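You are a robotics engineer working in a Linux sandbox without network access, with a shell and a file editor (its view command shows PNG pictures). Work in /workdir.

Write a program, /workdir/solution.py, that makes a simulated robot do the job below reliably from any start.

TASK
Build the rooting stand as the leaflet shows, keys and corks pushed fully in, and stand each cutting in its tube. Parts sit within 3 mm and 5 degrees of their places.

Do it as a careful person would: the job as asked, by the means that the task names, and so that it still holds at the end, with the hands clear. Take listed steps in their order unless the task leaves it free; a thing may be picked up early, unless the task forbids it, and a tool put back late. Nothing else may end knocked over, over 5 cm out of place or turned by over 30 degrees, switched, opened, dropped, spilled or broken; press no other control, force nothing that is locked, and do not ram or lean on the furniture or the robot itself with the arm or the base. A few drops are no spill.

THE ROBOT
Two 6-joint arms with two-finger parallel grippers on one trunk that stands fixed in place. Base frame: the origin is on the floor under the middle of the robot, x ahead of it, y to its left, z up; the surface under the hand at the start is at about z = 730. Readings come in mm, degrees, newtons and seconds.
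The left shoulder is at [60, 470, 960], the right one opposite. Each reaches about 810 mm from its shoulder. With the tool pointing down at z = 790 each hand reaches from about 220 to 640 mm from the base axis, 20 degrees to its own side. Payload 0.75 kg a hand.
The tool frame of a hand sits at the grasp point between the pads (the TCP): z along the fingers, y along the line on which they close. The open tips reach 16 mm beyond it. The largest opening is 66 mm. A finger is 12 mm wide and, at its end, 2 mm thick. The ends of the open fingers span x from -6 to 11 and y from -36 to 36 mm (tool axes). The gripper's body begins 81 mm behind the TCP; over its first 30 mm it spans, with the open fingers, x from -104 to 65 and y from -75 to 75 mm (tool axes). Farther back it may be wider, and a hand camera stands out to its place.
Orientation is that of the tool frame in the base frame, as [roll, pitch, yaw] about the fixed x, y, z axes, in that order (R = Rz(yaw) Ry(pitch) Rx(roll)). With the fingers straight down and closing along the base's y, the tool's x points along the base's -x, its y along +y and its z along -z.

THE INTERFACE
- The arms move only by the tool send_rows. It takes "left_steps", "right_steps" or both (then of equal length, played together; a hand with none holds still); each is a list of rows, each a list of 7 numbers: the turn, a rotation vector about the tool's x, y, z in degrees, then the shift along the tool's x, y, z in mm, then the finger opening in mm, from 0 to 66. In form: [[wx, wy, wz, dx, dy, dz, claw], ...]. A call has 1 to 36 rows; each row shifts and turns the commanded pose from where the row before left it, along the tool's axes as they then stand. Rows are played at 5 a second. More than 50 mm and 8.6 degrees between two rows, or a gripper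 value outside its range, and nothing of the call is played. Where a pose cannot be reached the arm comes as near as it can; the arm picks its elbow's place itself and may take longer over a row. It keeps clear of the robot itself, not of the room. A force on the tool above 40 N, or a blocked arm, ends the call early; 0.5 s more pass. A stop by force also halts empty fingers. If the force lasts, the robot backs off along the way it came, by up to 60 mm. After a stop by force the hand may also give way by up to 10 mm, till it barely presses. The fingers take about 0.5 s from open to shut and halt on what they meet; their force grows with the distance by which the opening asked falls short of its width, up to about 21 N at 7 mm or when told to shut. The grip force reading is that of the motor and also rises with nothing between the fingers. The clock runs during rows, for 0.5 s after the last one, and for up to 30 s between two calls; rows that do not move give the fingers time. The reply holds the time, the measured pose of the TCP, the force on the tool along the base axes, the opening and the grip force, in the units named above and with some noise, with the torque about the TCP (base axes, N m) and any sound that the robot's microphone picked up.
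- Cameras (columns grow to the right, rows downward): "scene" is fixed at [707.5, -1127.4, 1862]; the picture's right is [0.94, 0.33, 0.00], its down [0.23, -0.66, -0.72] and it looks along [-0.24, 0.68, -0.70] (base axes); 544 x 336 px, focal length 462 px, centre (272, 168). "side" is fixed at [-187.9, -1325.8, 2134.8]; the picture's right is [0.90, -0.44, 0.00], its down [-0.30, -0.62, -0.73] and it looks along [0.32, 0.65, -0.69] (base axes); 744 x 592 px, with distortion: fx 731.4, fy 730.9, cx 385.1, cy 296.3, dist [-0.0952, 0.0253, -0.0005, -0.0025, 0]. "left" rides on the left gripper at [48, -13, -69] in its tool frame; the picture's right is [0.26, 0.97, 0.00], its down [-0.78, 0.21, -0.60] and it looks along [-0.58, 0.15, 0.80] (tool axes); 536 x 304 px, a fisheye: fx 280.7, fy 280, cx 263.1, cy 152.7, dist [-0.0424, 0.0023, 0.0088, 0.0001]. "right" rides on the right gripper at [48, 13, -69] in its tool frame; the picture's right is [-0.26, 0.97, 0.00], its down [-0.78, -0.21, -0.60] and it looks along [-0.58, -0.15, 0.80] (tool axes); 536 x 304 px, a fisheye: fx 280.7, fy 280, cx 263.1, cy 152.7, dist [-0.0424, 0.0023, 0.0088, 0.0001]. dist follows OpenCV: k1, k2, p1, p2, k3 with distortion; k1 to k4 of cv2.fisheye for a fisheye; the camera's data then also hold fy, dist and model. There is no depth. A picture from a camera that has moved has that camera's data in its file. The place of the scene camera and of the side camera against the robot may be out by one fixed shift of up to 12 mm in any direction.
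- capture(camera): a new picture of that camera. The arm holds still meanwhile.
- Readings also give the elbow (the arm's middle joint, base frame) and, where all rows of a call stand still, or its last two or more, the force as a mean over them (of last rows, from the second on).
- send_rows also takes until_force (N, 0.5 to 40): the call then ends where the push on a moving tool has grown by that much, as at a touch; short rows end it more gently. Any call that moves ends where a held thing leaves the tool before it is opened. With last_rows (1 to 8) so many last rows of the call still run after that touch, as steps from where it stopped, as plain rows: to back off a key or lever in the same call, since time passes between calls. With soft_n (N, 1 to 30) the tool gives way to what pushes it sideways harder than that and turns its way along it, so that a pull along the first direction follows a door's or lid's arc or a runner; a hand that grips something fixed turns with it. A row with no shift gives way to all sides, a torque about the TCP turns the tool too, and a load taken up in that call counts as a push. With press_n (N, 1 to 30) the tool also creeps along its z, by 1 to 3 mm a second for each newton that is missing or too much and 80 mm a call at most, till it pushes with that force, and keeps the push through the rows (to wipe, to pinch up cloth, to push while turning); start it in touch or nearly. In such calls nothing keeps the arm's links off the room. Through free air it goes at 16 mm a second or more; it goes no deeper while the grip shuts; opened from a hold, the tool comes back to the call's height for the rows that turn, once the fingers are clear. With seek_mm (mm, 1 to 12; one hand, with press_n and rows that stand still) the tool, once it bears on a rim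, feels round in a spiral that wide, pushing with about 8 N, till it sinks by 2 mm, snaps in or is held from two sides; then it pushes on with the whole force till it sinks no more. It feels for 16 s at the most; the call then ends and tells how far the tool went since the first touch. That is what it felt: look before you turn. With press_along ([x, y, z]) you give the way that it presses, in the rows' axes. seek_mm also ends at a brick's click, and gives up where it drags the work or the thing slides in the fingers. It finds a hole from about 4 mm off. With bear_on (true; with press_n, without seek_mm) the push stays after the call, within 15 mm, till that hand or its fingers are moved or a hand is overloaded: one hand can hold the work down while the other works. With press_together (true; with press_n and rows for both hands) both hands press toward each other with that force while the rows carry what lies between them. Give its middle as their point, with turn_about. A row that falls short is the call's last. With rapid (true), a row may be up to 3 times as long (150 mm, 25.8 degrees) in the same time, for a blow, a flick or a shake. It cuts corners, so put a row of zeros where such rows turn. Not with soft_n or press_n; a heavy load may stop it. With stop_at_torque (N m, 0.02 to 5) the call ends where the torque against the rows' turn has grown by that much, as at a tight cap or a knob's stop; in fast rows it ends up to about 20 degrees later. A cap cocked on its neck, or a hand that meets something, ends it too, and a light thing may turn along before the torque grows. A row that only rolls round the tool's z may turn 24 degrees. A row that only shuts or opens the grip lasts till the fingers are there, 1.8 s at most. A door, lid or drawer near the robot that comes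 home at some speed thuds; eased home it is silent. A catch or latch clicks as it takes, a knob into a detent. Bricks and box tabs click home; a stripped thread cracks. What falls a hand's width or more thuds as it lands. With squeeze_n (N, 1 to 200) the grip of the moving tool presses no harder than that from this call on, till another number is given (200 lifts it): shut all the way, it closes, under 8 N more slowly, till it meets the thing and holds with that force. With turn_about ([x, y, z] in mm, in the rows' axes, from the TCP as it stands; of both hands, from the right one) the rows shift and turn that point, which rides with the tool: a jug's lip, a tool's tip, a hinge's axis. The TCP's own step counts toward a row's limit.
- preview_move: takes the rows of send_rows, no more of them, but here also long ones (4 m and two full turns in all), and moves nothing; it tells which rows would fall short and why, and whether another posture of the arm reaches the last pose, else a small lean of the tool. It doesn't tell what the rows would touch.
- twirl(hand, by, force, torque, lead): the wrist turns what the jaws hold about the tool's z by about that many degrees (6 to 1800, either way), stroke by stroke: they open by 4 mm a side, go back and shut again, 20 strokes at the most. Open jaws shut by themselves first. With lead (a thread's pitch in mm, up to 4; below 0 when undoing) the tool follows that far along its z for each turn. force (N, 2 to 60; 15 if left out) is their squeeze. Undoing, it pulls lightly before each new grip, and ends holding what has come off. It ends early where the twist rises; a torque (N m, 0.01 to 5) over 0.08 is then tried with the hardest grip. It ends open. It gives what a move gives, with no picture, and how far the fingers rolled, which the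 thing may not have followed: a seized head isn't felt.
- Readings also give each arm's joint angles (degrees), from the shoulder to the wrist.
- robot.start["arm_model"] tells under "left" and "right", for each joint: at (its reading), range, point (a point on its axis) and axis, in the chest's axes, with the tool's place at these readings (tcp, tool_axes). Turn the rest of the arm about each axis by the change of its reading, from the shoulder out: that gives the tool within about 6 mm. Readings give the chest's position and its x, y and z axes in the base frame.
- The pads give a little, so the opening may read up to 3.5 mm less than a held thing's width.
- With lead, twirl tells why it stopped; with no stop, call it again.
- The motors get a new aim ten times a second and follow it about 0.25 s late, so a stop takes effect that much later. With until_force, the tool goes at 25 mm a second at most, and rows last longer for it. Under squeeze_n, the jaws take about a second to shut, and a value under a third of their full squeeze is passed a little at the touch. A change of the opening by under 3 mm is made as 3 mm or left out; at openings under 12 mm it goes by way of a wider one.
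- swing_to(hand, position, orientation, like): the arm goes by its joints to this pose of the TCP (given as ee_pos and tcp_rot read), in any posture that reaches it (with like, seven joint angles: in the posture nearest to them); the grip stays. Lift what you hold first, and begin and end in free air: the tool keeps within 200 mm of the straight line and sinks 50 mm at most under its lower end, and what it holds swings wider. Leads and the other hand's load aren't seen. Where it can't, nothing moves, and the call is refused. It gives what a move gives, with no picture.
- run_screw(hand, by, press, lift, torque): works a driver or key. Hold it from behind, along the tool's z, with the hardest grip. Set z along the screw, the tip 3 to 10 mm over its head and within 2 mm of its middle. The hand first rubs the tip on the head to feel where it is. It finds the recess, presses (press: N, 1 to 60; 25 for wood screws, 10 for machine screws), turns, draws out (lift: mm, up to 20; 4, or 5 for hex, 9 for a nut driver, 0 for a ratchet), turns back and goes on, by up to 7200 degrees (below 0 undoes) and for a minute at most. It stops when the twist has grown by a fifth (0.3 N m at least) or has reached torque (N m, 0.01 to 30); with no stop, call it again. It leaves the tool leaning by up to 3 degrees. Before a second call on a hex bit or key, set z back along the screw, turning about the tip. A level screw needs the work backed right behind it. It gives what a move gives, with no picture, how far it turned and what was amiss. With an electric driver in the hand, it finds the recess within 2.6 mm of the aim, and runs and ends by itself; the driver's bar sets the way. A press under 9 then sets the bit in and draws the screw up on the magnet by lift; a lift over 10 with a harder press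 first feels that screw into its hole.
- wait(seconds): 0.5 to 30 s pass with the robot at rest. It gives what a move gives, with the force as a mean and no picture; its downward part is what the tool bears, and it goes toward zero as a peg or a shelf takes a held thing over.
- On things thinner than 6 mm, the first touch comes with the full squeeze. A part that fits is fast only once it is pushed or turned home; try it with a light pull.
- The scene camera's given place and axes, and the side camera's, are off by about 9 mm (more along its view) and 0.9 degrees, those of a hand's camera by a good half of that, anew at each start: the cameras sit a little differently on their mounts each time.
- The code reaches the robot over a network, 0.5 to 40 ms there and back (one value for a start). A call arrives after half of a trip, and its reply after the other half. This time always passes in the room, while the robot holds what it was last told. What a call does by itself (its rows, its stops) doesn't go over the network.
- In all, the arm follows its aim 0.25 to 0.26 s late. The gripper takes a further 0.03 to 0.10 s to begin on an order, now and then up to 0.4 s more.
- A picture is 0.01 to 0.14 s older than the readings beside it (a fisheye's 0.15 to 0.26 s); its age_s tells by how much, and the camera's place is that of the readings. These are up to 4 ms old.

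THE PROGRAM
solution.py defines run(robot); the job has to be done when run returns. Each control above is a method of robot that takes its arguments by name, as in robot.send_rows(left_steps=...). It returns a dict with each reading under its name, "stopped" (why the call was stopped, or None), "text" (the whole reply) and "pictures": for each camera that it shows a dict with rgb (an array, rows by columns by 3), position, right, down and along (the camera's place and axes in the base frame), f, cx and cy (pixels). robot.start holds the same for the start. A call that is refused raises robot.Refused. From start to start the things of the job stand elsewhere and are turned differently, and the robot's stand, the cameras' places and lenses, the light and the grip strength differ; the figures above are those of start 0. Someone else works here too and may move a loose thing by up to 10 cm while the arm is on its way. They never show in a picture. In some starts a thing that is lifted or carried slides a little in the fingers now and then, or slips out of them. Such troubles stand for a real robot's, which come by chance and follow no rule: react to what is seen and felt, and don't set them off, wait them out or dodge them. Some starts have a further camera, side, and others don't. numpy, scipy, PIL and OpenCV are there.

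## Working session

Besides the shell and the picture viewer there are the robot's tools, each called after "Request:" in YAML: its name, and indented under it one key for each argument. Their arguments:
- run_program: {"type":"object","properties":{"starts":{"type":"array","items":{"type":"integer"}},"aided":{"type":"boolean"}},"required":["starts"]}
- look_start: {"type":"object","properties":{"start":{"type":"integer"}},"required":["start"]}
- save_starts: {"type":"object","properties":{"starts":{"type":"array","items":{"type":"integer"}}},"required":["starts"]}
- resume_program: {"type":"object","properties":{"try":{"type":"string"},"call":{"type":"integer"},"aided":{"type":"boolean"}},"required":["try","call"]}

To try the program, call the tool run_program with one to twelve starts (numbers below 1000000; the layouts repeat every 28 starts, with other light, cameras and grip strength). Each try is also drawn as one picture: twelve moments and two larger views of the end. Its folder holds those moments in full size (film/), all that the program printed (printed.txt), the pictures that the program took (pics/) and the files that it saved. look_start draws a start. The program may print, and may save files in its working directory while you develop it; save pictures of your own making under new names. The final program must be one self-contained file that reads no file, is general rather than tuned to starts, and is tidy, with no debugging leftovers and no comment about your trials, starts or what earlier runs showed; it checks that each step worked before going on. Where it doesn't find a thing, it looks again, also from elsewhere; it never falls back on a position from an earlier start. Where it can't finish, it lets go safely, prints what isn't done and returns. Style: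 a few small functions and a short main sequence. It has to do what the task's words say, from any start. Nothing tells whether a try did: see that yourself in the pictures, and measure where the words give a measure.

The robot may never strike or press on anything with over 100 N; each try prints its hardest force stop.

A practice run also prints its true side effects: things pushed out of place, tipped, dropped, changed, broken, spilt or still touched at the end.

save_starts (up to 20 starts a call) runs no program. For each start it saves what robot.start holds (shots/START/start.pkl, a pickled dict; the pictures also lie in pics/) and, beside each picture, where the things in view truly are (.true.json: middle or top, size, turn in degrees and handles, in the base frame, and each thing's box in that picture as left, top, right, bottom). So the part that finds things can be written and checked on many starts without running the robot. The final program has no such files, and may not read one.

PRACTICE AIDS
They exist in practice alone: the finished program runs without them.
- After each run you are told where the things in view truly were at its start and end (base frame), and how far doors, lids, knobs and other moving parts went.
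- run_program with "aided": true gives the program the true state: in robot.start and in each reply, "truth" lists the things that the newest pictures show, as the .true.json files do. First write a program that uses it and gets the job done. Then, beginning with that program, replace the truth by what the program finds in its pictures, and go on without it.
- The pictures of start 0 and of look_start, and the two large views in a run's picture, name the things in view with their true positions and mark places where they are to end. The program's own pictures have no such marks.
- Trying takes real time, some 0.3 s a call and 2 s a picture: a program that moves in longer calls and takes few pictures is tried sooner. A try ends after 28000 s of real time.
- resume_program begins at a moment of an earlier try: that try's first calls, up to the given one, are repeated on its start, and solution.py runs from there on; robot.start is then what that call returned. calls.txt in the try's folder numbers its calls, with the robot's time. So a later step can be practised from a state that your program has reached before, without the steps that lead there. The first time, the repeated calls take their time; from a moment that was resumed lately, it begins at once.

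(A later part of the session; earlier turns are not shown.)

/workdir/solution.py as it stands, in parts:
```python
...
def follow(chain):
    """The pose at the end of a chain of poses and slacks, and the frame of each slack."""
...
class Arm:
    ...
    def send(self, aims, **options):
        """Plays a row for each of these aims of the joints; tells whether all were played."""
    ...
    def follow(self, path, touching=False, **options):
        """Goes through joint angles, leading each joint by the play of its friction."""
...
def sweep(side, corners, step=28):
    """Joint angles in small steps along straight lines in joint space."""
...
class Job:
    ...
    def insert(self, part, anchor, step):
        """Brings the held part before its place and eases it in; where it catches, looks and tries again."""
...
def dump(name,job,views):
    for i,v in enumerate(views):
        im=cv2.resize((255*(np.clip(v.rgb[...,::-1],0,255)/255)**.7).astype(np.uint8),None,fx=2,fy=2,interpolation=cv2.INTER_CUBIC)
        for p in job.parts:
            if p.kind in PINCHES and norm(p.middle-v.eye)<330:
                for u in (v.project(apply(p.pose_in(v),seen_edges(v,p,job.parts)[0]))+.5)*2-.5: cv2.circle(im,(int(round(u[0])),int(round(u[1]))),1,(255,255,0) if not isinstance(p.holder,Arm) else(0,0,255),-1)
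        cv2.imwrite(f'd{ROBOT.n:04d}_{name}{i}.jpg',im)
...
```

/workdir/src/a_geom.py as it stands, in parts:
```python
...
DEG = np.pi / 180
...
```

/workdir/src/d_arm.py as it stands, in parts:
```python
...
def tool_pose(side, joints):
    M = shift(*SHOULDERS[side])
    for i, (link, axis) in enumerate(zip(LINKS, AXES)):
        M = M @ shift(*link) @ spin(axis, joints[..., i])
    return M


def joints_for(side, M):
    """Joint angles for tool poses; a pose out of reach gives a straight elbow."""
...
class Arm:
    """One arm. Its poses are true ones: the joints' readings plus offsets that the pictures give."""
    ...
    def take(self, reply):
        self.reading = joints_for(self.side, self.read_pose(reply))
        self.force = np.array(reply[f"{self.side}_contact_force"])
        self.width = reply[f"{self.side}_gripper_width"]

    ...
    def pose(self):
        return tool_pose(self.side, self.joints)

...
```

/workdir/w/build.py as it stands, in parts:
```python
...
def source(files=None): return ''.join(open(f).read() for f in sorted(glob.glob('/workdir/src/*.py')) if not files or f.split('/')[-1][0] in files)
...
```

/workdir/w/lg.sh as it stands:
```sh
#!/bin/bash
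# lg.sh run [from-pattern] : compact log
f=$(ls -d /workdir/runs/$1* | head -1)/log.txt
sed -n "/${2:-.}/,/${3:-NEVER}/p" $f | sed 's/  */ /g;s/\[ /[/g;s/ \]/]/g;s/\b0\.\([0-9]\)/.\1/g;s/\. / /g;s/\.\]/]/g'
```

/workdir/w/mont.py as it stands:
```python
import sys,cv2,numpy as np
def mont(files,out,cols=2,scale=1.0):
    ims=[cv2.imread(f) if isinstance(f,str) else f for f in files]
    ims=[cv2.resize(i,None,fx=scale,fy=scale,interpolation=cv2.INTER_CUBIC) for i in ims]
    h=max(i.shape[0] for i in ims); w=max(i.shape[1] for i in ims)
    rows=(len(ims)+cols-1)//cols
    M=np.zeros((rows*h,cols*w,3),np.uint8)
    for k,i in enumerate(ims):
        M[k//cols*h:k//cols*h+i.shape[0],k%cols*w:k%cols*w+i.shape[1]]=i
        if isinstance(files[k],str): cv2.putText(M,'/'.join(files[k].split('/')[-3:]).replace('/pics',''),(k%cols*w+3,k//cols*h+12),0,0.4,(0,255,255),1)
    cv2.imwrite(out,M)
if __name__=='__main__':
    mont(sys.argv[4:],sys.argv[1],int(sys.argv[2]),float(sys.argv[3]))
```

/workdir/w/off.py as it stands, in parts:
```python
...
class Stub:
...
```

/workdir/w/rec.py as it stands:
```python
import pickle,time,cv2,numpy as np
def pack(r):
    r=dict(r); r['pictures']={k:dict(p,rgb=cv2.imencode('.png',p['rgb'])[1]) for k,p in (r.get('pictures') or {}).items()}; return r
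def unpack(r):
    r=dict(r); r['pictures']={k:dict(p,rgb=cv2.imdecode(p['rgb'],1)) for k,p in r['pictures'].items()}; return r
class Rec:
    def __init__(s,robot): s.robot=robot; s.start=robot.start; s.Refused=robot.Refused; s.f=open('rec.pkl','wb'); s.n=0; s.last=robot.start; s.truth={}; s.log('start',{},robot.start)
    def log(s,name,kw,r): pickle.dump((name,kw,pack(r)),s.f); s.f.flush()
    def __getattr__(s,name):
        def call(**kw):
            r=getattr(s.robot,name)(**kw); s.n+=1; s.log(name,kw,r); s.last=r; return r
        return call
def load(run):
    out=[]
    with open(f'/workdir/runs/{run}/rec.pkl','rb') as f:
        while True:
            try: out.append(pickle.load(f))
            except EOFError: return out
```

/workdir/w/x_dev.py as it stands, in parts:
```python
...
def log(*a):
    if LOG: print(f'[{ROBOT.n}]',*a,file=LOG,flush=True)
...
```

```bash
cd /workdir; for s in 26 1 11 21; do w/lg.sh 011_start$s/ | awk '/stage/{printf "\n%s st%s:",$1,$4} /took/{printf " took"} /sight/{printf " s"} /aside/{printf " ASIDE"} /Fail|Error/{printf " %s",$0}' | tr '\n' '|'; echo; done; w/lg.sh 011_start21 'stage 4' 'stage 5'| sed -n '/took/,$p' | cut -c1-150 | sed 's/TRUE.*rail/TRUE/'
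```

```text
[171] took wide rail comfort .66 w54.0 lean 0 (474,352,9)t0h0
[172] line [1.3 .7 .8 .1 -.3 -.1] F [.3 -1.7 -6.6] 
[173] go left [-57.2 53.4 37.3 .1 89 -87.2] err [1.5 2.8 2.6]
[175] go left [-56.7 30.6 79 .1 70.1 -86.8] err [1.6 -3.1 .8]
[176] sight [-.6 41.8 143.3] z[-.3 0] h0.2 m0.81 hand [4.9 .5 14.9] base [-.2 .1 -.2] .73 .00 .66 TRUE ight[96 0 57]t0 ight[-95 0 57]t0 
[177] go left [-56.9 41.4 64.3 0 73.9 -86.8] err [.6 .9 -3]
[178] sight [.8 .8 116.3] z[-.2 .1] h-.3 m0.81 hand [4.9 .5 15.1] base [.4 -.1 -.4] .74 .00 .69 TRUE[2 1 120]t0 
[179] line [2.2 -.5 1.2 -.3 -.3 -.1] F [.3 -.6 2.8] 
[180] line [.5 2.4 0 .4 .2 .3] F [2.3 -3.9 .1] 
[181] line [1.8 .3 -.7 -.2 -.2 0] F [-.8 1.1 1.3] 
[182] line [.2 2.1 .1 .3 .2 0] F [-4.6 7.3 -2.3] 
[183] line [-.6 -.3 -.3 0 -0 .2] F [1.4 -1.8 2.2] 
[184] line [-.5 -.3 -.2 .1 0 .2] F [.1 -1.3 2.3] 
[185] line [-.5 -.3 -.7 .2 -.1 .2] F [1.6 -1.8 2.8] 
[186] line [-.3 -.2 -1 .2 -.1 .2] F [1.3 -1 3.6] 
[187] line [-.3 -.5 .2 .2 -.1 .2] F [.9 -1.2 3.2] 
[188] line [-.7 .4 0 .2 -.1 .2] F [2.6 -1.6 2] 
[189] line [-.4 -1 -.6 -.2 -.1 .2] F [-.2 .8 2.4] 
[190] line [-.3 -.5 1 -.1 -.2 .1] F [.9 -1.6 4.2] 
[191] line [-.4 -1.1 .4 -.2 -.1 -0] F [-1.1 1.5 1.4] 
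[192] line [-.7 -.3 -0 .1 0 -0] F [.3 .3 3.3] 
[193] line [-.4 -.9 .6 0 -0 -0] F [.9 -1.4 2.8] 
[194] line [-.6 -.6 .5 0 -0 .1] F [1 .1 2.6] 
[195] line [-.7 -.6 .5 0 -0 .1] F [.2 -1.3 3] 
[196] line [-.7 -.5 .1 .1 0 .1] F [.2 -.1 3.2] 
[197] line [-.7 -.1 -1.8 .3 .1 .1] F [-1.4 3.6 2.9] 
[198] line [-.3 -.6 -.7 .3 .1 .1] F [-2.3 5 3.6] 
[199] line [.1 -1.2 2.3 -0 -0 .3] F [4.7 -6.8 4.2] 
[200] line [0 -1.1 2.4 -.2 -.1 .3] F [4.9 -7.9 6.5] 
[201] sight [-.6 -.9 43.3] z[-0 .5] h0.0 m0.76 hand [4.9 .5 15] base [.6 -0 .5] .74 .00 .67 TRUE[-0 -1 48]t0 
[202] grip 66.0 66.0 
[203] line [.4 -.4 1 .2 .1 .1] F [.4 .2 -5.3] 
[204] done TRUE[-0 -1 47]t0 
[204] ck 5
[204] ==== stage 5 cpu 72sed: can't read /workdir/runs/011_start26/calls.txt/log.txt: Not a directory
sed: can't read /workdir/runs/011_start1/calls.txt/log.txt: Not a directory
sed: can't read /workdir/runs/011_start11/calls.txt/log.txt: Not a directory
sed: can't read /workdir/runs/011_start21/calls.txt/log.txt: Not a directory
```

```bash
cd /workdir; w/lg.sh 011_start11 'stage 6' 'stage 7'| sed -n '/took/,$p' | sed 's/TRUE.* key\[/TRUE key[/;s/ rail.*//;s/ ight.*//' | cut -c1-170 | head -44
```

```text
[333] took key comfort .69 w13.6 lean 0 (372,212,10)t1h82
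[334] line [-.4 -.2 1.8 0 -0 .3] F [.8 .5 -6.2] 
[335] go left [-70.4 39.1 69.2 -.1 71.5 -99.8] err [-2.2 1.1 .7]
[336] sight [-139.8 47.5 107.6] z[.1 .2] h-.7 m0.70 hand [-9.2 -0 25.7] base [-.1 .1 -.6] .75 .66 .71 .00 .58 TRUE
[337] go left [-69.6 51.2 50.3 .8 78.5 -99.4] err [-.7 -.2 -1.6]
[338] sight [-136.9 .3 85.9] z[-.2 -.2] h0.2 m0.72 hand [-9 .1 25.4] base [.4 .1 -.4] .76 .67 .72 .00 .65 TRUE key[-136 1 96]t1
[339] line [-6.3 -2.1 -4.2 .3 .2 -.3] F [6.1 -19 -2.9] 
[340] line [-5.3 -1 -2.2 .1 .2 -.5] F [2.2 -12.6 -4.5] 
[341] line [-.4 -.3 .5 -0 .1 0] F [-1.6 -2.8 -4.3] 
[342] line [-3.1 -1.7 -.2 -.2 .1 -.3] F [2.9 -17.8 -2.2] 
[343] line [-2.6 -.9 -.9 -.1 .1 -.2] F [-5.4 6.1 -2.7] 
[344] line [-2.7 -1.1 -0 -0 .1 0] F [-6.6 7.1 -2.9] 
[345] line [-2.8 -1.5 .6 -.1 .1 -.2] F [1.1 -12.4 -1.3] 
[346] line [-3.5 -1.6 -1.7 -.2 .1 -.3] F [2.4 -15.5 -.3] 
[347] sight [-122.8 .4 84.4] z[.4 -.3] h-.4 m0.69 hand [-9 .1 25.5] base [-.3 -.1 .7] .59 .60 .70 .00 .42 TRUE key[-129 2 95]t1
[348] line [3.7 1.8 1 .1 .1 .8] F [3.7 -10.8 -3.2] 
[349] line [3.1 .7 1.2 -.2 -.1 .3] F [.1 -2.2 .6] 
[350] line [2.7 .8 -.7 .3 .1 .2] F [-5.2 11.7 0] 
[351] line [2.6 -.3 -1 -.2 -.1 .2] F [5.7 -13.8 -3.3] 
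[352] line [-3.2 -2 -0 -.1 0 -.8] F [4 -12.8 -3.9] 
[353] line [-3.2 -2 .2 -.1 0 -.5] F [4.5 -14.8 -3.4] 
[354] sight [-123.6 -.4 85.9] z[0 -.1] h-.4 m0.67 hand [-9.1 .1 25.6] base [.1 .1 .8] .59 .57 .70 .00 .44 TRUE key[-132 1 97]t1
[355] line [3 .4 -.1 .1 -.3 .1] F [4.3 -8.6 -3.3] 
[356] line [.8 -1 .2 -.4 -.2 -.1] F [7.9 -18 -2] 
[357] line [.3 -.3 2.8 -.1 -0 -.1] F [-4.9 11.1 -.7] 
[358] line [.2 -0 -.6 .1 .1 -.1] F [-1.5 4.7 2.6] 
[359] line [-.9 -1 2.1 -.1 -.2 -.2] F [5 -15.2 -3.1] 
[360] line [-1.2 -.5 2 -0 -.1 -.2] F [-.8 2.5 -.4] 
[361] line [-.6 -0 .8 .1 .1 -.2] F [-4.1 8.8 1] 
[362] line [-.9 -1.1 .9 -.1 -.2 -.2] F [5.7 -14 -3.8] 
[363] line [-.4 -1.5 1 -.1 -.1 -.4] F [5.6 -14.5 -1.8] 
[364] line [-1 -1.1 .2 0 -.1 -.3] F [7 -17.6 -2.8] 
[365] line [-1.5 -.8 0 0 -.1 -.3] F [6.8 -18.5 -3.6] 
[366] line [-.8 -.6 -.3 -.1 -0 -.2] F [7.5 -17.5 -2.2] 
[367] line [-2.7 -1 -.8 -0 -.1 -.5] F [6.7 -17.2 -1.5] 
[368] line [-3.3 -.9 -.6 -.1 .1 -.3] F [-1.9 2.2 -.9] 
[369] line [-2.1 -.8 .9 -.1 .1 -.2] F [-4.9 9.5 .2] 
[370] line [-3 -1.5 .8 -0 -.1 -.3] F [-.9 .6 .9] 
[371] line [-3.1 -1.6 -.8 -.1 -.1 -.3] F [3.9 -8.1 .6] 
[372] sight [-98.1 .7 87.7] z[-1.1 -0] h-.3 m0.73 hand [-9.1 .1 24.9] base [-.4 -.3 -.6] .56 .54 .57 .00 .35 TRUE key[-106 2 98]t1
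[373] line [-.6 -1 .4 -.2 -.1 -0] F [-5.6 11.8 .1] 
[374] line [-.7 -.6 1.5 .2 .1 -0] F [-6.3 13.8 -.7] 
[375] line [-.4 -.5 .4 -.1 -.2 -.1] F [7 -17 -1.5] 
[376] line [-2.2 -.2 .5 -0 .2 -.6] F [1.4 -4.3 .5] 
```

```bash
cd /workdir; cat > w/an8.py <<'E'
exec(open('/workdir/w/off.py').read())
from scipy.optimize import least_squares
ALL=[]
for run in sys.argv[1:]:
    L=rec.load(run); arm=Arm(Stub(rec.unpack(L[0][2])),'left'); aim=tool_pose('left',arm.reading); prev=arm.reading; R=[]
    for n,(name,kw,r) in enumerate(L):
        if name=='send_rows' and 'left_steps' in kw:
            A=[aim]
            for row in kw['left_steps']: A.append(A[-1]@pose(np.array(row[:3])*DEG,row[3:6]))
            aim=A[-1]; arm.take(r)
            if r['stopped'] or 'out of reach' in r['text']: print('rebased',n); break
            a=joints_for('left',np.array(A)); R.append((aim,arm.reading,arm.reading-prev,a[-1]-a[max(0,len(a)-5)],len(A)-1,arm.width,n)); prev=arm.reading
    M,q,dq,da,rows,w,n=map(np.array,zip(*R)); ALL.append((M,q,dq,da,rows,w,n))
    s=np.sign(da); ok=(abs(dq)>.25*DEG)&(abs(da)>.3*DEG)&((rows>4)[:,None]|(s==np.sign(dq)))
    def feats(q): 
        a,b,c=np.sin(q[:,1]+.196),np.sin(q[:,1]+q[:,2]),np.sin(q[:,1]+q[:,2]+q[:,4])
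        return np.c_[0*a,.55*a+.35*b+.1*c,.78*b+.22*c,0*a,c,0*a]
    T=feats(q)
    def res(x):
        C=pose(x[:3]*DEG,x[3:6]); r=(q-joints_for('left',C@M))/DEG
        return r-(x[6:12]*T-s*(x[12:18]+x[18:24]*abs(T)))
    x=least_squares(lambda x:np.r_[res(x)[ok],x*.003],np.zeros(24),loss='soft_l1',f_scale=.15).x; r=res(x)
    print(run,len(q),'C',x[:6],'sag',x[6:12],'\n   play',x[12:18],'+',x[[19,20,22]],'mad',np.array([1.48*np.median(abs(r[ok[:,j],j])) for j in range(6)]))
E
python3 w/an8.py 011_start26 011_start1 011_start11 011_start21| sed 's/  */ /g;s/\b0\.\([0-9]\)/.\1/g'
```

```text
rebased 479
011_start26 357 C [ -.94 -.73 -.14 13.02 -16.18 5.7 ] sag [ 0. 1.23 .64 0. .3 -0. ] 
 play [.09 .59 .28 .18 .11 .12] + [.19 .1 .23] mad [.13 .39 .44 .18 .29 .22]
011_start1 310 C [ -.96 -.49 .04 6.78 -17. 6.63] sag [-0. 1.78 .03 0. .4 0. ] 
 play [.13 .55 .52 .19 .18 .13] + [ .33 -.18 -.28] mad [.2 .29 .3 .2 .25 .22]
011_start11 325 C [ -.87 -.51 -.05 8.99 -15.27 4.08] sag [ 0. 1.42 .48 -0. .64 -0. ] 
 play [.14 .43 .64 .15 .11 .09] + [ .53 -.45 -.18] mad [.2 .24 .55 .23 .36 .28]
011_start21 274 C [ -.85 -.53 .05 8.29 -15.24 6.18] sag [-0. 1.89 .11 0. .38 -0. ] 
 play [.13 .12 .55 .18 .13 .15] + [ 1.02 -.34 -.11] mad [.15 .19 .33 .16 .29 .14]
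```

```bash
cd /workdir; cat > w/x_jit.py <<'E'
import pickle
def run(robot):
    arm=Arm(robot,'left'); rng=np.random.default_rng(1); out=[]
    for q0 in np.radians([[-70,48,50,0,78,-99],[-48,25,80,0,72,-60]]):
        arm.follow(sweep('left',[arm.joints,q0])); a0=arm.aim.copy()
        def go(tag,a,hold=1):
            arm.send([a]*(1+hold)); out.append((tag,a,arm.reading))
        for i in range(4): go(0,a0)
        for i in range(8): go(1,a0+np.eye(6)[5]*(i%2)*2*DEG)
        for i in range(16): go(2,a0+np.radians([.5,2,-1.5,.6,.8,.6])*(i%2))
        for i in range(16): go(3,a0+np.radians([.5,2,-1.5,.6,.8,.6])*(i%2),0)
        for i in [*range(14),*range(14,0,-1)]: go(4,a0+np.radians([.1,.35,-.3,.1,.15,.1])*i)
    pickle.dump(out,open('jit.pkl','wb'))
E
cp solution.py w/last_dev.py; python3 - <<'E'
import sys; sys.path.insert(0,'/workdir/w'); import build
open('/workdir/solution.py','w').write(build.source()+open('/workdir/w/x_jit.py').read())
E
```

```text
(no output)
```

Request:
run_program:
  starts: [11]

```text
start 11: the program ran to its end; ended at 134 s after 146 calls; force stops 0; side effects: none; picture: runs/012_start11/film.png
truly, at the start (base frame, mm): stand base middle [493.0, 26.0, 740.0], turned -2.0 degrees; stand upright middle [514.0, 146.0, 794.0], turned -89.0 degrees; tenon key middle [375.0, 208.0, 749.0], turned 81.0 degrees; stand upright middle [602.0, 147.0, 794.0], turned -89.0 degrees; tenon key middle [318.0, 107.0, 747.0], turned 23.0 degrees; wide rail middle [513.0, 298.0, 743.0], turned 1.0 degrees; narrow rail middle [515.0, 218.0, 743.0], turned 1.0 degrees; rooting tube middle [622.0, -211.0, 788.0], turned -66.0 degrees; green cutting middle [499.0, -327.0, 830.0], turned -29.0 degrees; rooting tube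 middle [623.0, -160.0, 788.0], turned 152.0 degrees; purple cutting middle [600.0, -321.0, 832.0], turned -29.0 degrees; rooting tube middle [342.0, -223.0, 788.0], turned -175.0 degrees; red cutting middle [399.0, -327.0, 829.0], turned -29.0 degrees; cork collar middle [324.0, -324.0, 742.0], turned -67.0 degrees; cork collar middle [332.0, -132.0, 740.0], turned -137.0 degrees; cork collar middle [470.0, -235.0, 748.0], turned 11.0 degrees
truly, at the end (base frame, mm): stand base middle [493.0, 26.0, 740.0], turned -2.0 degrees; stand upright middle [514.0, 146.0, 794.0], turned -89.0 degrees; tenon key middle [375.0, 208.0, 749.0], turned 81.0 degrees; stand upright middle [602.0, 147.0, 794.0], turned -89.0 degrees; tenon key middle [318.0, 107.0, 747.0], turned 23.0 degrees; wide rail middle [513.0, 298.0, 743.0], turned 1.0 degrees; narrow rail middle [515.0, 218.0, 743.0], turned 1.0 degrees; rooting tube middle [622.0, -211.0, 788.0], turned -66.0 degrees; green cutting middle [499.0, -327.0, 830.0], turned -29.0 degrees; rooting tube middle [623.0, -160.0, 788.0], turned 152.0 degrees; purple cutting middle [600.0, -321.0, 832.0], turned -29.0 degrees; rooting tube middle [342.0, -223.0, 788.0], turned -175.0 degrees; red cutting middle [399.0, -327.0, 829.0], turned -29.0 degrees; cork collar middle [324.0, -324.0, 742.0], turned -67.0 degrees; cork collar middle [332.0, -132.0, 740.0], turned -137.0 degrees; cork collar middle [470.0, -235.0, 748.0], turned 11.0 degrees
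```

```bash
cd /workdir; python3 - <<'E' | sed 's/  */ /g;s/\b0\.\([0-9]\)/.\1/g'
import pickle,numpy as np
np.set_printoptions(precision=2,suppress=True,linewidth=250)
o=pickle.load(open('runs/012_start11/jit.pkl','rb')); n=len(o)//2
for part in(o[:n],o[n:]):
    t,a,q=map(np.array,zip(*part)); r=np.degrees(q-a); Q=np.degrees(q-q[0])
    print('tag0',Q[t==0].std(0),'tag1 sd',Q[t==1].std(0))
    for k in(2,3):
        x=r[t==k]; print(k,'play',(x[2::2].mean(0)-x[1::2].mean(0))/2,'mid',x[1:].mean(0),'sd',(x[2::2].std(0)+x[1::2].std(0))/2)
    for j in(0,1,2,4): print(' j',j,(100*r[t==4][:,j]).round().astype(int))
    print(' j2 tag2',(100*r[t==2][:,2]).round().astype(int))
E
```

```text
tag0 [.01 .04 .07 .01 .07 .01] tag1 sd [.01 .06 .23 .06 .3 .74]
2 play [ .17 .95 -.52 .12 .23 .21] mid [ .02 .52 .03 .15 .08 -.09] sd [.09 .27 .52 .13 .31 .13]
3 play [ .21 .99 -.56 .17 .36 .18] mid [ .02 1.08 -.89 .15 .56 -.08] sd [.09 .1 .33 .11 .2 .14]
 j 0 [ 25 15 5 -7 -14 -19 -20 -25 -23 -5 -3 -11 -20 -14 -22 -11 1 9 18 6 13 12 22 20 22 31 30 38]
 j 1 [212 178 139 113 74 40 41 30 48 11 9 16 -18 19 6 47 79 122 152 194 221 213 205 230 227 211 216 177]
 j 2 [-150 -118 -111 -119 -83 -62 -100 -84 -139 -93 -61 -56 -29 -89 -51 -92 -161 -165 -186 -218 -217 -171 -136 -162 -198 -172 -169 -102]
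 j 4 [ 76 58 90 84 37 31 53 48 107 57 39 50 36 80 54 74 121 83 94 124 123 116 64 97 122 99 101 61]
 j2 tag2 [ -65 62 -108 32 0 110 17 105 -37 120 -61 43 -61 -61 -111 1]
tag0 [0. .02 .01 0. .01 0. ] tag1 sd [.07 .06 .04 .14 .1 .9 ]
2 play [ .18 .84 -.47 .14 .24 .21] mid [-.03 .57 -.42 -.3 .34 -.07] sd [.1 .09 .16 .1 .17 .14]
3 play [ .21 .92 -.54 .17 .26 .15] mid [-.02 .65 -.48 -.25 .26 -0. ] sd [.11 .15 .23 .09 .16 .15]
 j 0 [ 10 2 -9 -17 -22 -29 -29 -25 -26 -37 -22 -31 -29 -30 -34 -24 -15 -8 -2 -1 7 -3 -3 2 15 22 18 22]
 j 1 [177 138 102 64 29 2 -15 -24 -6 -23 23 -10 -13 11 -1 36 70 104 138 175 156 169 192 186 146 159 181 145]
 j 2 [-126 -83 -56 -22 4 -50 -23 8 -24 0 -70 -30 -8 -33 -22 -58 -86 -115 -96 -128 -87 -101 -149 -150 -97 -110 -135 -95]
 j 4 [66 34 31 7 -4 43 27 -7 3 -7 64 36 11 16 -4 15 38 55 28 43 10 22 54 64 33 45 62 38]
 j2 tag2 [ -9 32 -56 -1 -88 -7 -73 -9 -103 -8 -108 4 -108 1 -114 7]
```

```bash
cd /workdir; cat > w/sm.py <<'E'
# sm.py run : per-stage summary
import sys,glob,re
for d in sorted(glob.glob(f'/workdir/runs/{sys.argv[1]}*')):
    out=''; 
    for l in open(d+'/log.txt'):
        m=re.match(r'\[(\d+)\] +(\S+)(.*)',l)
        if not m:
            if 'Error' in l or 'Failed:' in l: out+=' !'+l.strip()[:70]
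            continue
        n,w,r=m.groups()
        if w=='====': out+=f" |{r.split()[1]}@{n} "
        elif w in('took','sight','aside','located','pushed','checked'): out+={'took':'T','sight':'s','aside':'A','located':'L','pushed':'P','checked':'c'}[w]
        elif w=='FAIL': out+=f'!{r.strip()[:45]}!'
        elif 'STOP' in r: out+='#'
    print(d.split('_start')[1],out,f'end@{n}')
E
python3 w/sm.py 011; w/lg.sh 011_start26 'stage 7' | grep -v ' line.*\] $' | cut -c1-200 | sed 's/TRUE.* key\[/TRUE key[/;s/ rail.*//;s/ ight.*//'| head -24;  w/lg.sh 011_start26 'stage 6' 'stage 7' | grep  'sight\|done' | sed 's/TRUE.* key\[/TRUE key[/;s/ rail.*//;s/ ight.*//' | cut -c1-150
```

```text
1  |0@0  |1@51 LTL |2@77 LTsss |3@114 LTssss |4@156 LTsss |5@210 LTsss |6@252 LTsssssssss |7@347 LTsssssssss end@434
11  |0@0  |1@51 LTL |2@78 LTsssssssss |3@163 LTsssssss |4@221 LTsss |5@268 LTssss |6@319 LTssssss |7@385 LTsssss end@441
21  |0@0  |1@51 LTL |2@76 LTsss |3@113 LTssss |4@158 LTsss |5@204 LTsssss |6@260 LTsss |7@291 LTsssssssss end@388
26  |0@0  |1@50 LTL |2@77 LTsss |3@117 LTsss |4@152 LTsssssssss |5@253 LTsssss |6@311 LTsssssssss |7@398 LTsssssssss# end@483
[398] ==== stage 7 cpu 87
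[399] grip 66 66.0 
[400] go left [-45.6 36.9 89 -7.8 83.3 -72.7] err [.2 -2.7 2.2]
[402] go left [-63.8 14.2 123.3 21.2 45.5 -49.2] err [2.3 -2.9 3.3]
[404] go left [-30.4 24.5 112.7 -29.5 62.1 48.1] err [-1.3 -2.1 -1.2]
[405] search key ['(273,205,9)t1h163 .71+.41']
[405] located key (273,205,9)t1h163
[406] grip 33.6 33.9 
[407] go left [-50 19.6 118.9 .9 41.5 -33.4] err [.5 -0 2]
[411] grip 0 13.2 
[411] took key comfort .68 w13.6 lean 0 (274,205,7)t1h162
[413] go left [-39.8 39.7 68.4 .6 71.9 -70] err [-.9 -.1 -5]
[414] sight [137.1 46 100.7] z[-3.4 -.8] h179.8 m0.71 hand [18.5 -.1 25.7] base [0 0 0] .00 .00 .00 .00 .00 .00 TRUE key[-129 1 22]t90
[415] go left [-40.2 52.2 49 -3.2 80 -69.9] err [.3 -2.6 .7]
[416] sight [134.6 -2.1 87.3] z[-1 -.5] h179.7 m0.71 hand [18.2 -0 26] base [-.2 -.1 0] .20 .00 .20 .00 .00 .00 TRUE key[127 -5 97]t1
[424] sight [116.3 -1.3 87.1] z[.7 .4] h178.7 m0.73 hand [18.6 -0 25.3] base [1 .5 .5] .00 .38 .68 .68 .00 .00 TRUE key[110 -1 97]t2
[431] sight [113.8 .1 87.2] z[.5 .4] h-179.9 m0.72 hand [18.8 -.1 25] base [.3 -.2 .7] .00 .00 .63 .50 .00 .00 TRUE key[108 1 98]t1
[438] sight [112.1 .3 86.7] z[.2 0] h-179.3 m0.70 hand [18.9 -.2 24.9] base [-.6 1 .3] .00 .00 .69 .56 .00 .00 TRUE key[105 1 98]t0
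[451] sight [98.4 1 85.5] z[-14.5 .1] h-179.8 m0.54 hand [16.8 0 25.7] base [-.1 .6 .2] .18 .56 .72 .56 .00 .00 TRUE key[89 1 98]t0
[458] sight [101.9 .2 98.9] z[1.7 -.2] h-178.8 m0.60 hand [23 -.1 14] base [-1.6 1 .3] .50 .56 .43 .35 .00 .00 TRUE key[99 1 97]t9
[466] sight [109.6 -.9 89.4] z[-3.5 .5] h-178.1 m0.55 hand [18.5 0 13.2] base [-.6 1.4 -.5] .46 .00 .43 .35 .00 .00 TRUE key[104 -1 97]t13
[474] sight [108.4 -3.2 98] z[1.8 .4] h180.0 m0.60 hand [24.1 -.3 6.1] base [-1.5 -0 -0] .43 .31 .40 .33 .00 .00 TRUE key[105 1 97]t13
[479] line [5 -1.5 10.2 -1.1 -.7 -.1] F [6.6 -5.9 4.5] STOP stops so far: 1, the hardest at 44 N stopped in row 3 (left hand): the force on the tool passed its limit at 44 N (the readings are from aft
[480] line [5.3 -1.3 10.2 -1 -.8 .1] F [3.8 -2.5 15.1] stops so far: 1, the hardest at 44 N
[330] sight [-135.6 48.4 117] z[-.3 2] h0.6 m0.75 hand [-11.4 -.3 25.6] base [.5 1.1 -1.2] .63 .57 .53 .62 .00 TRUE
[332] sight [-136.3 7.4 78.4] z[-1 -.7] h-1.0 m0.76 hand [-10.9 -.4 24.1] base [.1 -.5 .5] .63 .58 .55 .63 .59 TRUE key[-134 7 88]t2
[339] sight [-123.4 -.3 87] z[.5 .2] h-.4 m0.70 hand [-10.8 -.4 24.3] base [-.3 1.7 -.3] .58 .55 .52 .65 .39 TRUE key[-129 2 96]t2
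[348] sight [-123.5 1.1 87.7] z[.1 -0] h-.6 m0.68 hand [-10.8 -.4 24.4] base [.5 0 -.5] .58 .55 .50 .63 .34 TRUE key[-130 2 97]t1
[355] sight [-124.6 .2 88] z[-.1 .4] h-.4 m0.74 hand [-11 -.4 24.3] base [0 -0 .1] .58 .56 .48 .65 .51 TRUE key[-132 1 97]t0
[362] sight [-125 -.1 88.3] z[-.1 .3] h-.7 m0.73 hand [-11.2 -.4 24.4] base [-.1 -.1 -.1] .58 .56 .49 .64 .49 TRUE key[-133 0 97]t1
[377] sight [-113.6 1.4 88.3] z[-2 .1] h-.5 m0.70 hand [-11.8 -.5 23.6] base [-.6 .1 -.6] .56 .54 .51 .64 .39 TRUE key[-122 2 96]t2
[384] sight [-115.1 1.3 88.1] z[-1.4 .3] h-.2 m0.71 hand [-12.3 -.4 23.2] base [.5 -.1 .6] .59 .55 .51 .62 .39 TRUE key[-124 2 97]t1
[391] sight [-115 1.3 87.6] z[-1.6 -0] h-.6 m0.70 hand [-12.5 -.4 22.5] base [-.2 -0 -.2] .59 .56 .48 .64 .41 TRUE key[-124 2 96]t2
[398] done TRUE key[-129 1 22]t90
```

```bash
cd /workdir; for a in "11 2 3" "26 4 5" "21 5 6"; do set -- $a; w/lg.sh 011_start$1 "stage $2" "stage $3" | grep  'sight\|done' | sed 's/hand.*base/base/;s/TRUE.* \(rail\|ight\)\[/TRUE[/' | cut -c1-130; done
```

```text
[98] sight [96.1 45.3 53.8] z[-.1 -1.4] h0.4 m0.68 base [-.9 .7 .5] .80 TRUE 
[100] sight [95.4 -4 33] z[-.2 .2] h-.2 m0.67 base [-0 -.1 .2] .79 TRUE[95 -4 83]t0 
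[108] sight [95.3 -1.2 20.4] z[-.4 .8] h0.5 m0.66 base [.9 -1.1 -.7] .74 TRUE[95 -0 69]t1 
[118] sight [94.5 -.7 9] z[.3 -.2] h0.5 m0.58 base [-.1 -.1 0] .74 TRUE[95 -0 57]t0 
[126] sight [95.8 -1.2 10] z[-.9 .3] h-.8 m0.59 base [.3 -.4 -.4] .71 TRUE[95 -1 57]t1 
[134] sight [95.3 -1.4 10.8] z[-.4 .2] h-.0 m0.58 base [.2 -.5 -.3] .69 TRUE[95 0 57]t1 
[141] sight [95 -3.1 11.7] z[-.2 .3] h-.1 m0.59 base [-.2 -.3 -0] .68 TRUE[95 0 58]t1 
[148] sight [95.1 -1.3 11.1] z[-.4 .5] h0.1 m0.58 base [-.5 -.3 -.1] .69 TRUE[94 1 57]t1 
[155] sight [95.1 -1.8 11.4] z[-.4 .3] h-.2 m0.59 base [.1 -.4 -.1] .67 TRUE[95 0 57]t1 
[163] done TRUE[94 1 57]t0 
[170] sight [-1.4 44.2 138.8] z[-.1 .2] h-178.4 m0.78 base [-.8 1.2 .5] .50 .58 .00 TRUE[96 -0 57]t0 
[172] sight [.2 1.4 122.4] z[-.2 .4] h-180.0 m0.77 base [-.4 -.3 .2] .58 .63 .00 TRUE[1 3 127]t1 
[187] sight [.2 -.5 75.3] z[0 .3] h-179.9 m0.76 base [.1 -.1 .1] .54 .64 .00 TRUE[1 1 80]t0 
[196] sight [.9 -.4 71.8] z[2.9 .9] h-179.9 m0.74 base [-.3 -.2 .5] .54 .64 .00 TRUE[1 1 77]t3 
[204] sight [-.8 .5 71.6] z[2.3 .4] h179.4 m0.74 base [.6 -.6 -.3] .66 .62 .00 TRUE[-1 1 77]t3 
[224] sight [.2 -1.3 49] z[1.1 .5] h-179.7 m0.72 base [-.2 -.2 .4] .62 .44 .00 TRUE[0 -1 55]t1 
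[234] sight [-1.3 .5 44.5] z[.1 .4] h179.3 m0.69 base [1.3 .4 -1.2] .70 .58 .00 TRUE[0 -0 49]t0 
[242] sight [-.4 -.6 44.5] z[.5 .7] h-179.7 m0.66 base [-0 .1 -.2] .72 .60 .00 TRUE[1 -1 48]t0 
[250] sight [-.5 -.8 44.4] z[.4 .5] h-180.0 m0.70 base [.2 .1 -.2] .71 .59 .00 TRUE[1 -1 48]t1 
[253] done TRUE[1 -1 47]t0 
[221] sight [.7 42.7 145.4] z[-.4 .3] h0.4 m0.77 base [0 .1 -.6] .68 .73 .00 .75 TRUE[-0 -1 47]t0 
[223] sight [2.8 .4 119.6] z[-.4 .4] h-.1 m0.78 base [.1 -.1 -.1] .71 .74 .00 .76 TRUE[4 0 124]t0 
[232] sight [-.1 .1 100.9] z[.5 -0] h0.1 m0.78 base [-0 .3 -0] .70 .73 .00 .77 TRUE[0 -0 105]t1 
[248] sight [.5 -.7 83.7] z[-.3 .3] h-.0 m0.74 base [.2 -.3 .3] .71 .72 .00 .75 TRUE[1 -1 89]t1 
[257] sight [.2 -1.2 76.9] z[0 .7] h0.2 m0.75 base [.3 0 -.1] .71 .74 .00 .75 TRUE[1 -2 81]t0 
[260] done TRUE[0 -1 81]t0 
```

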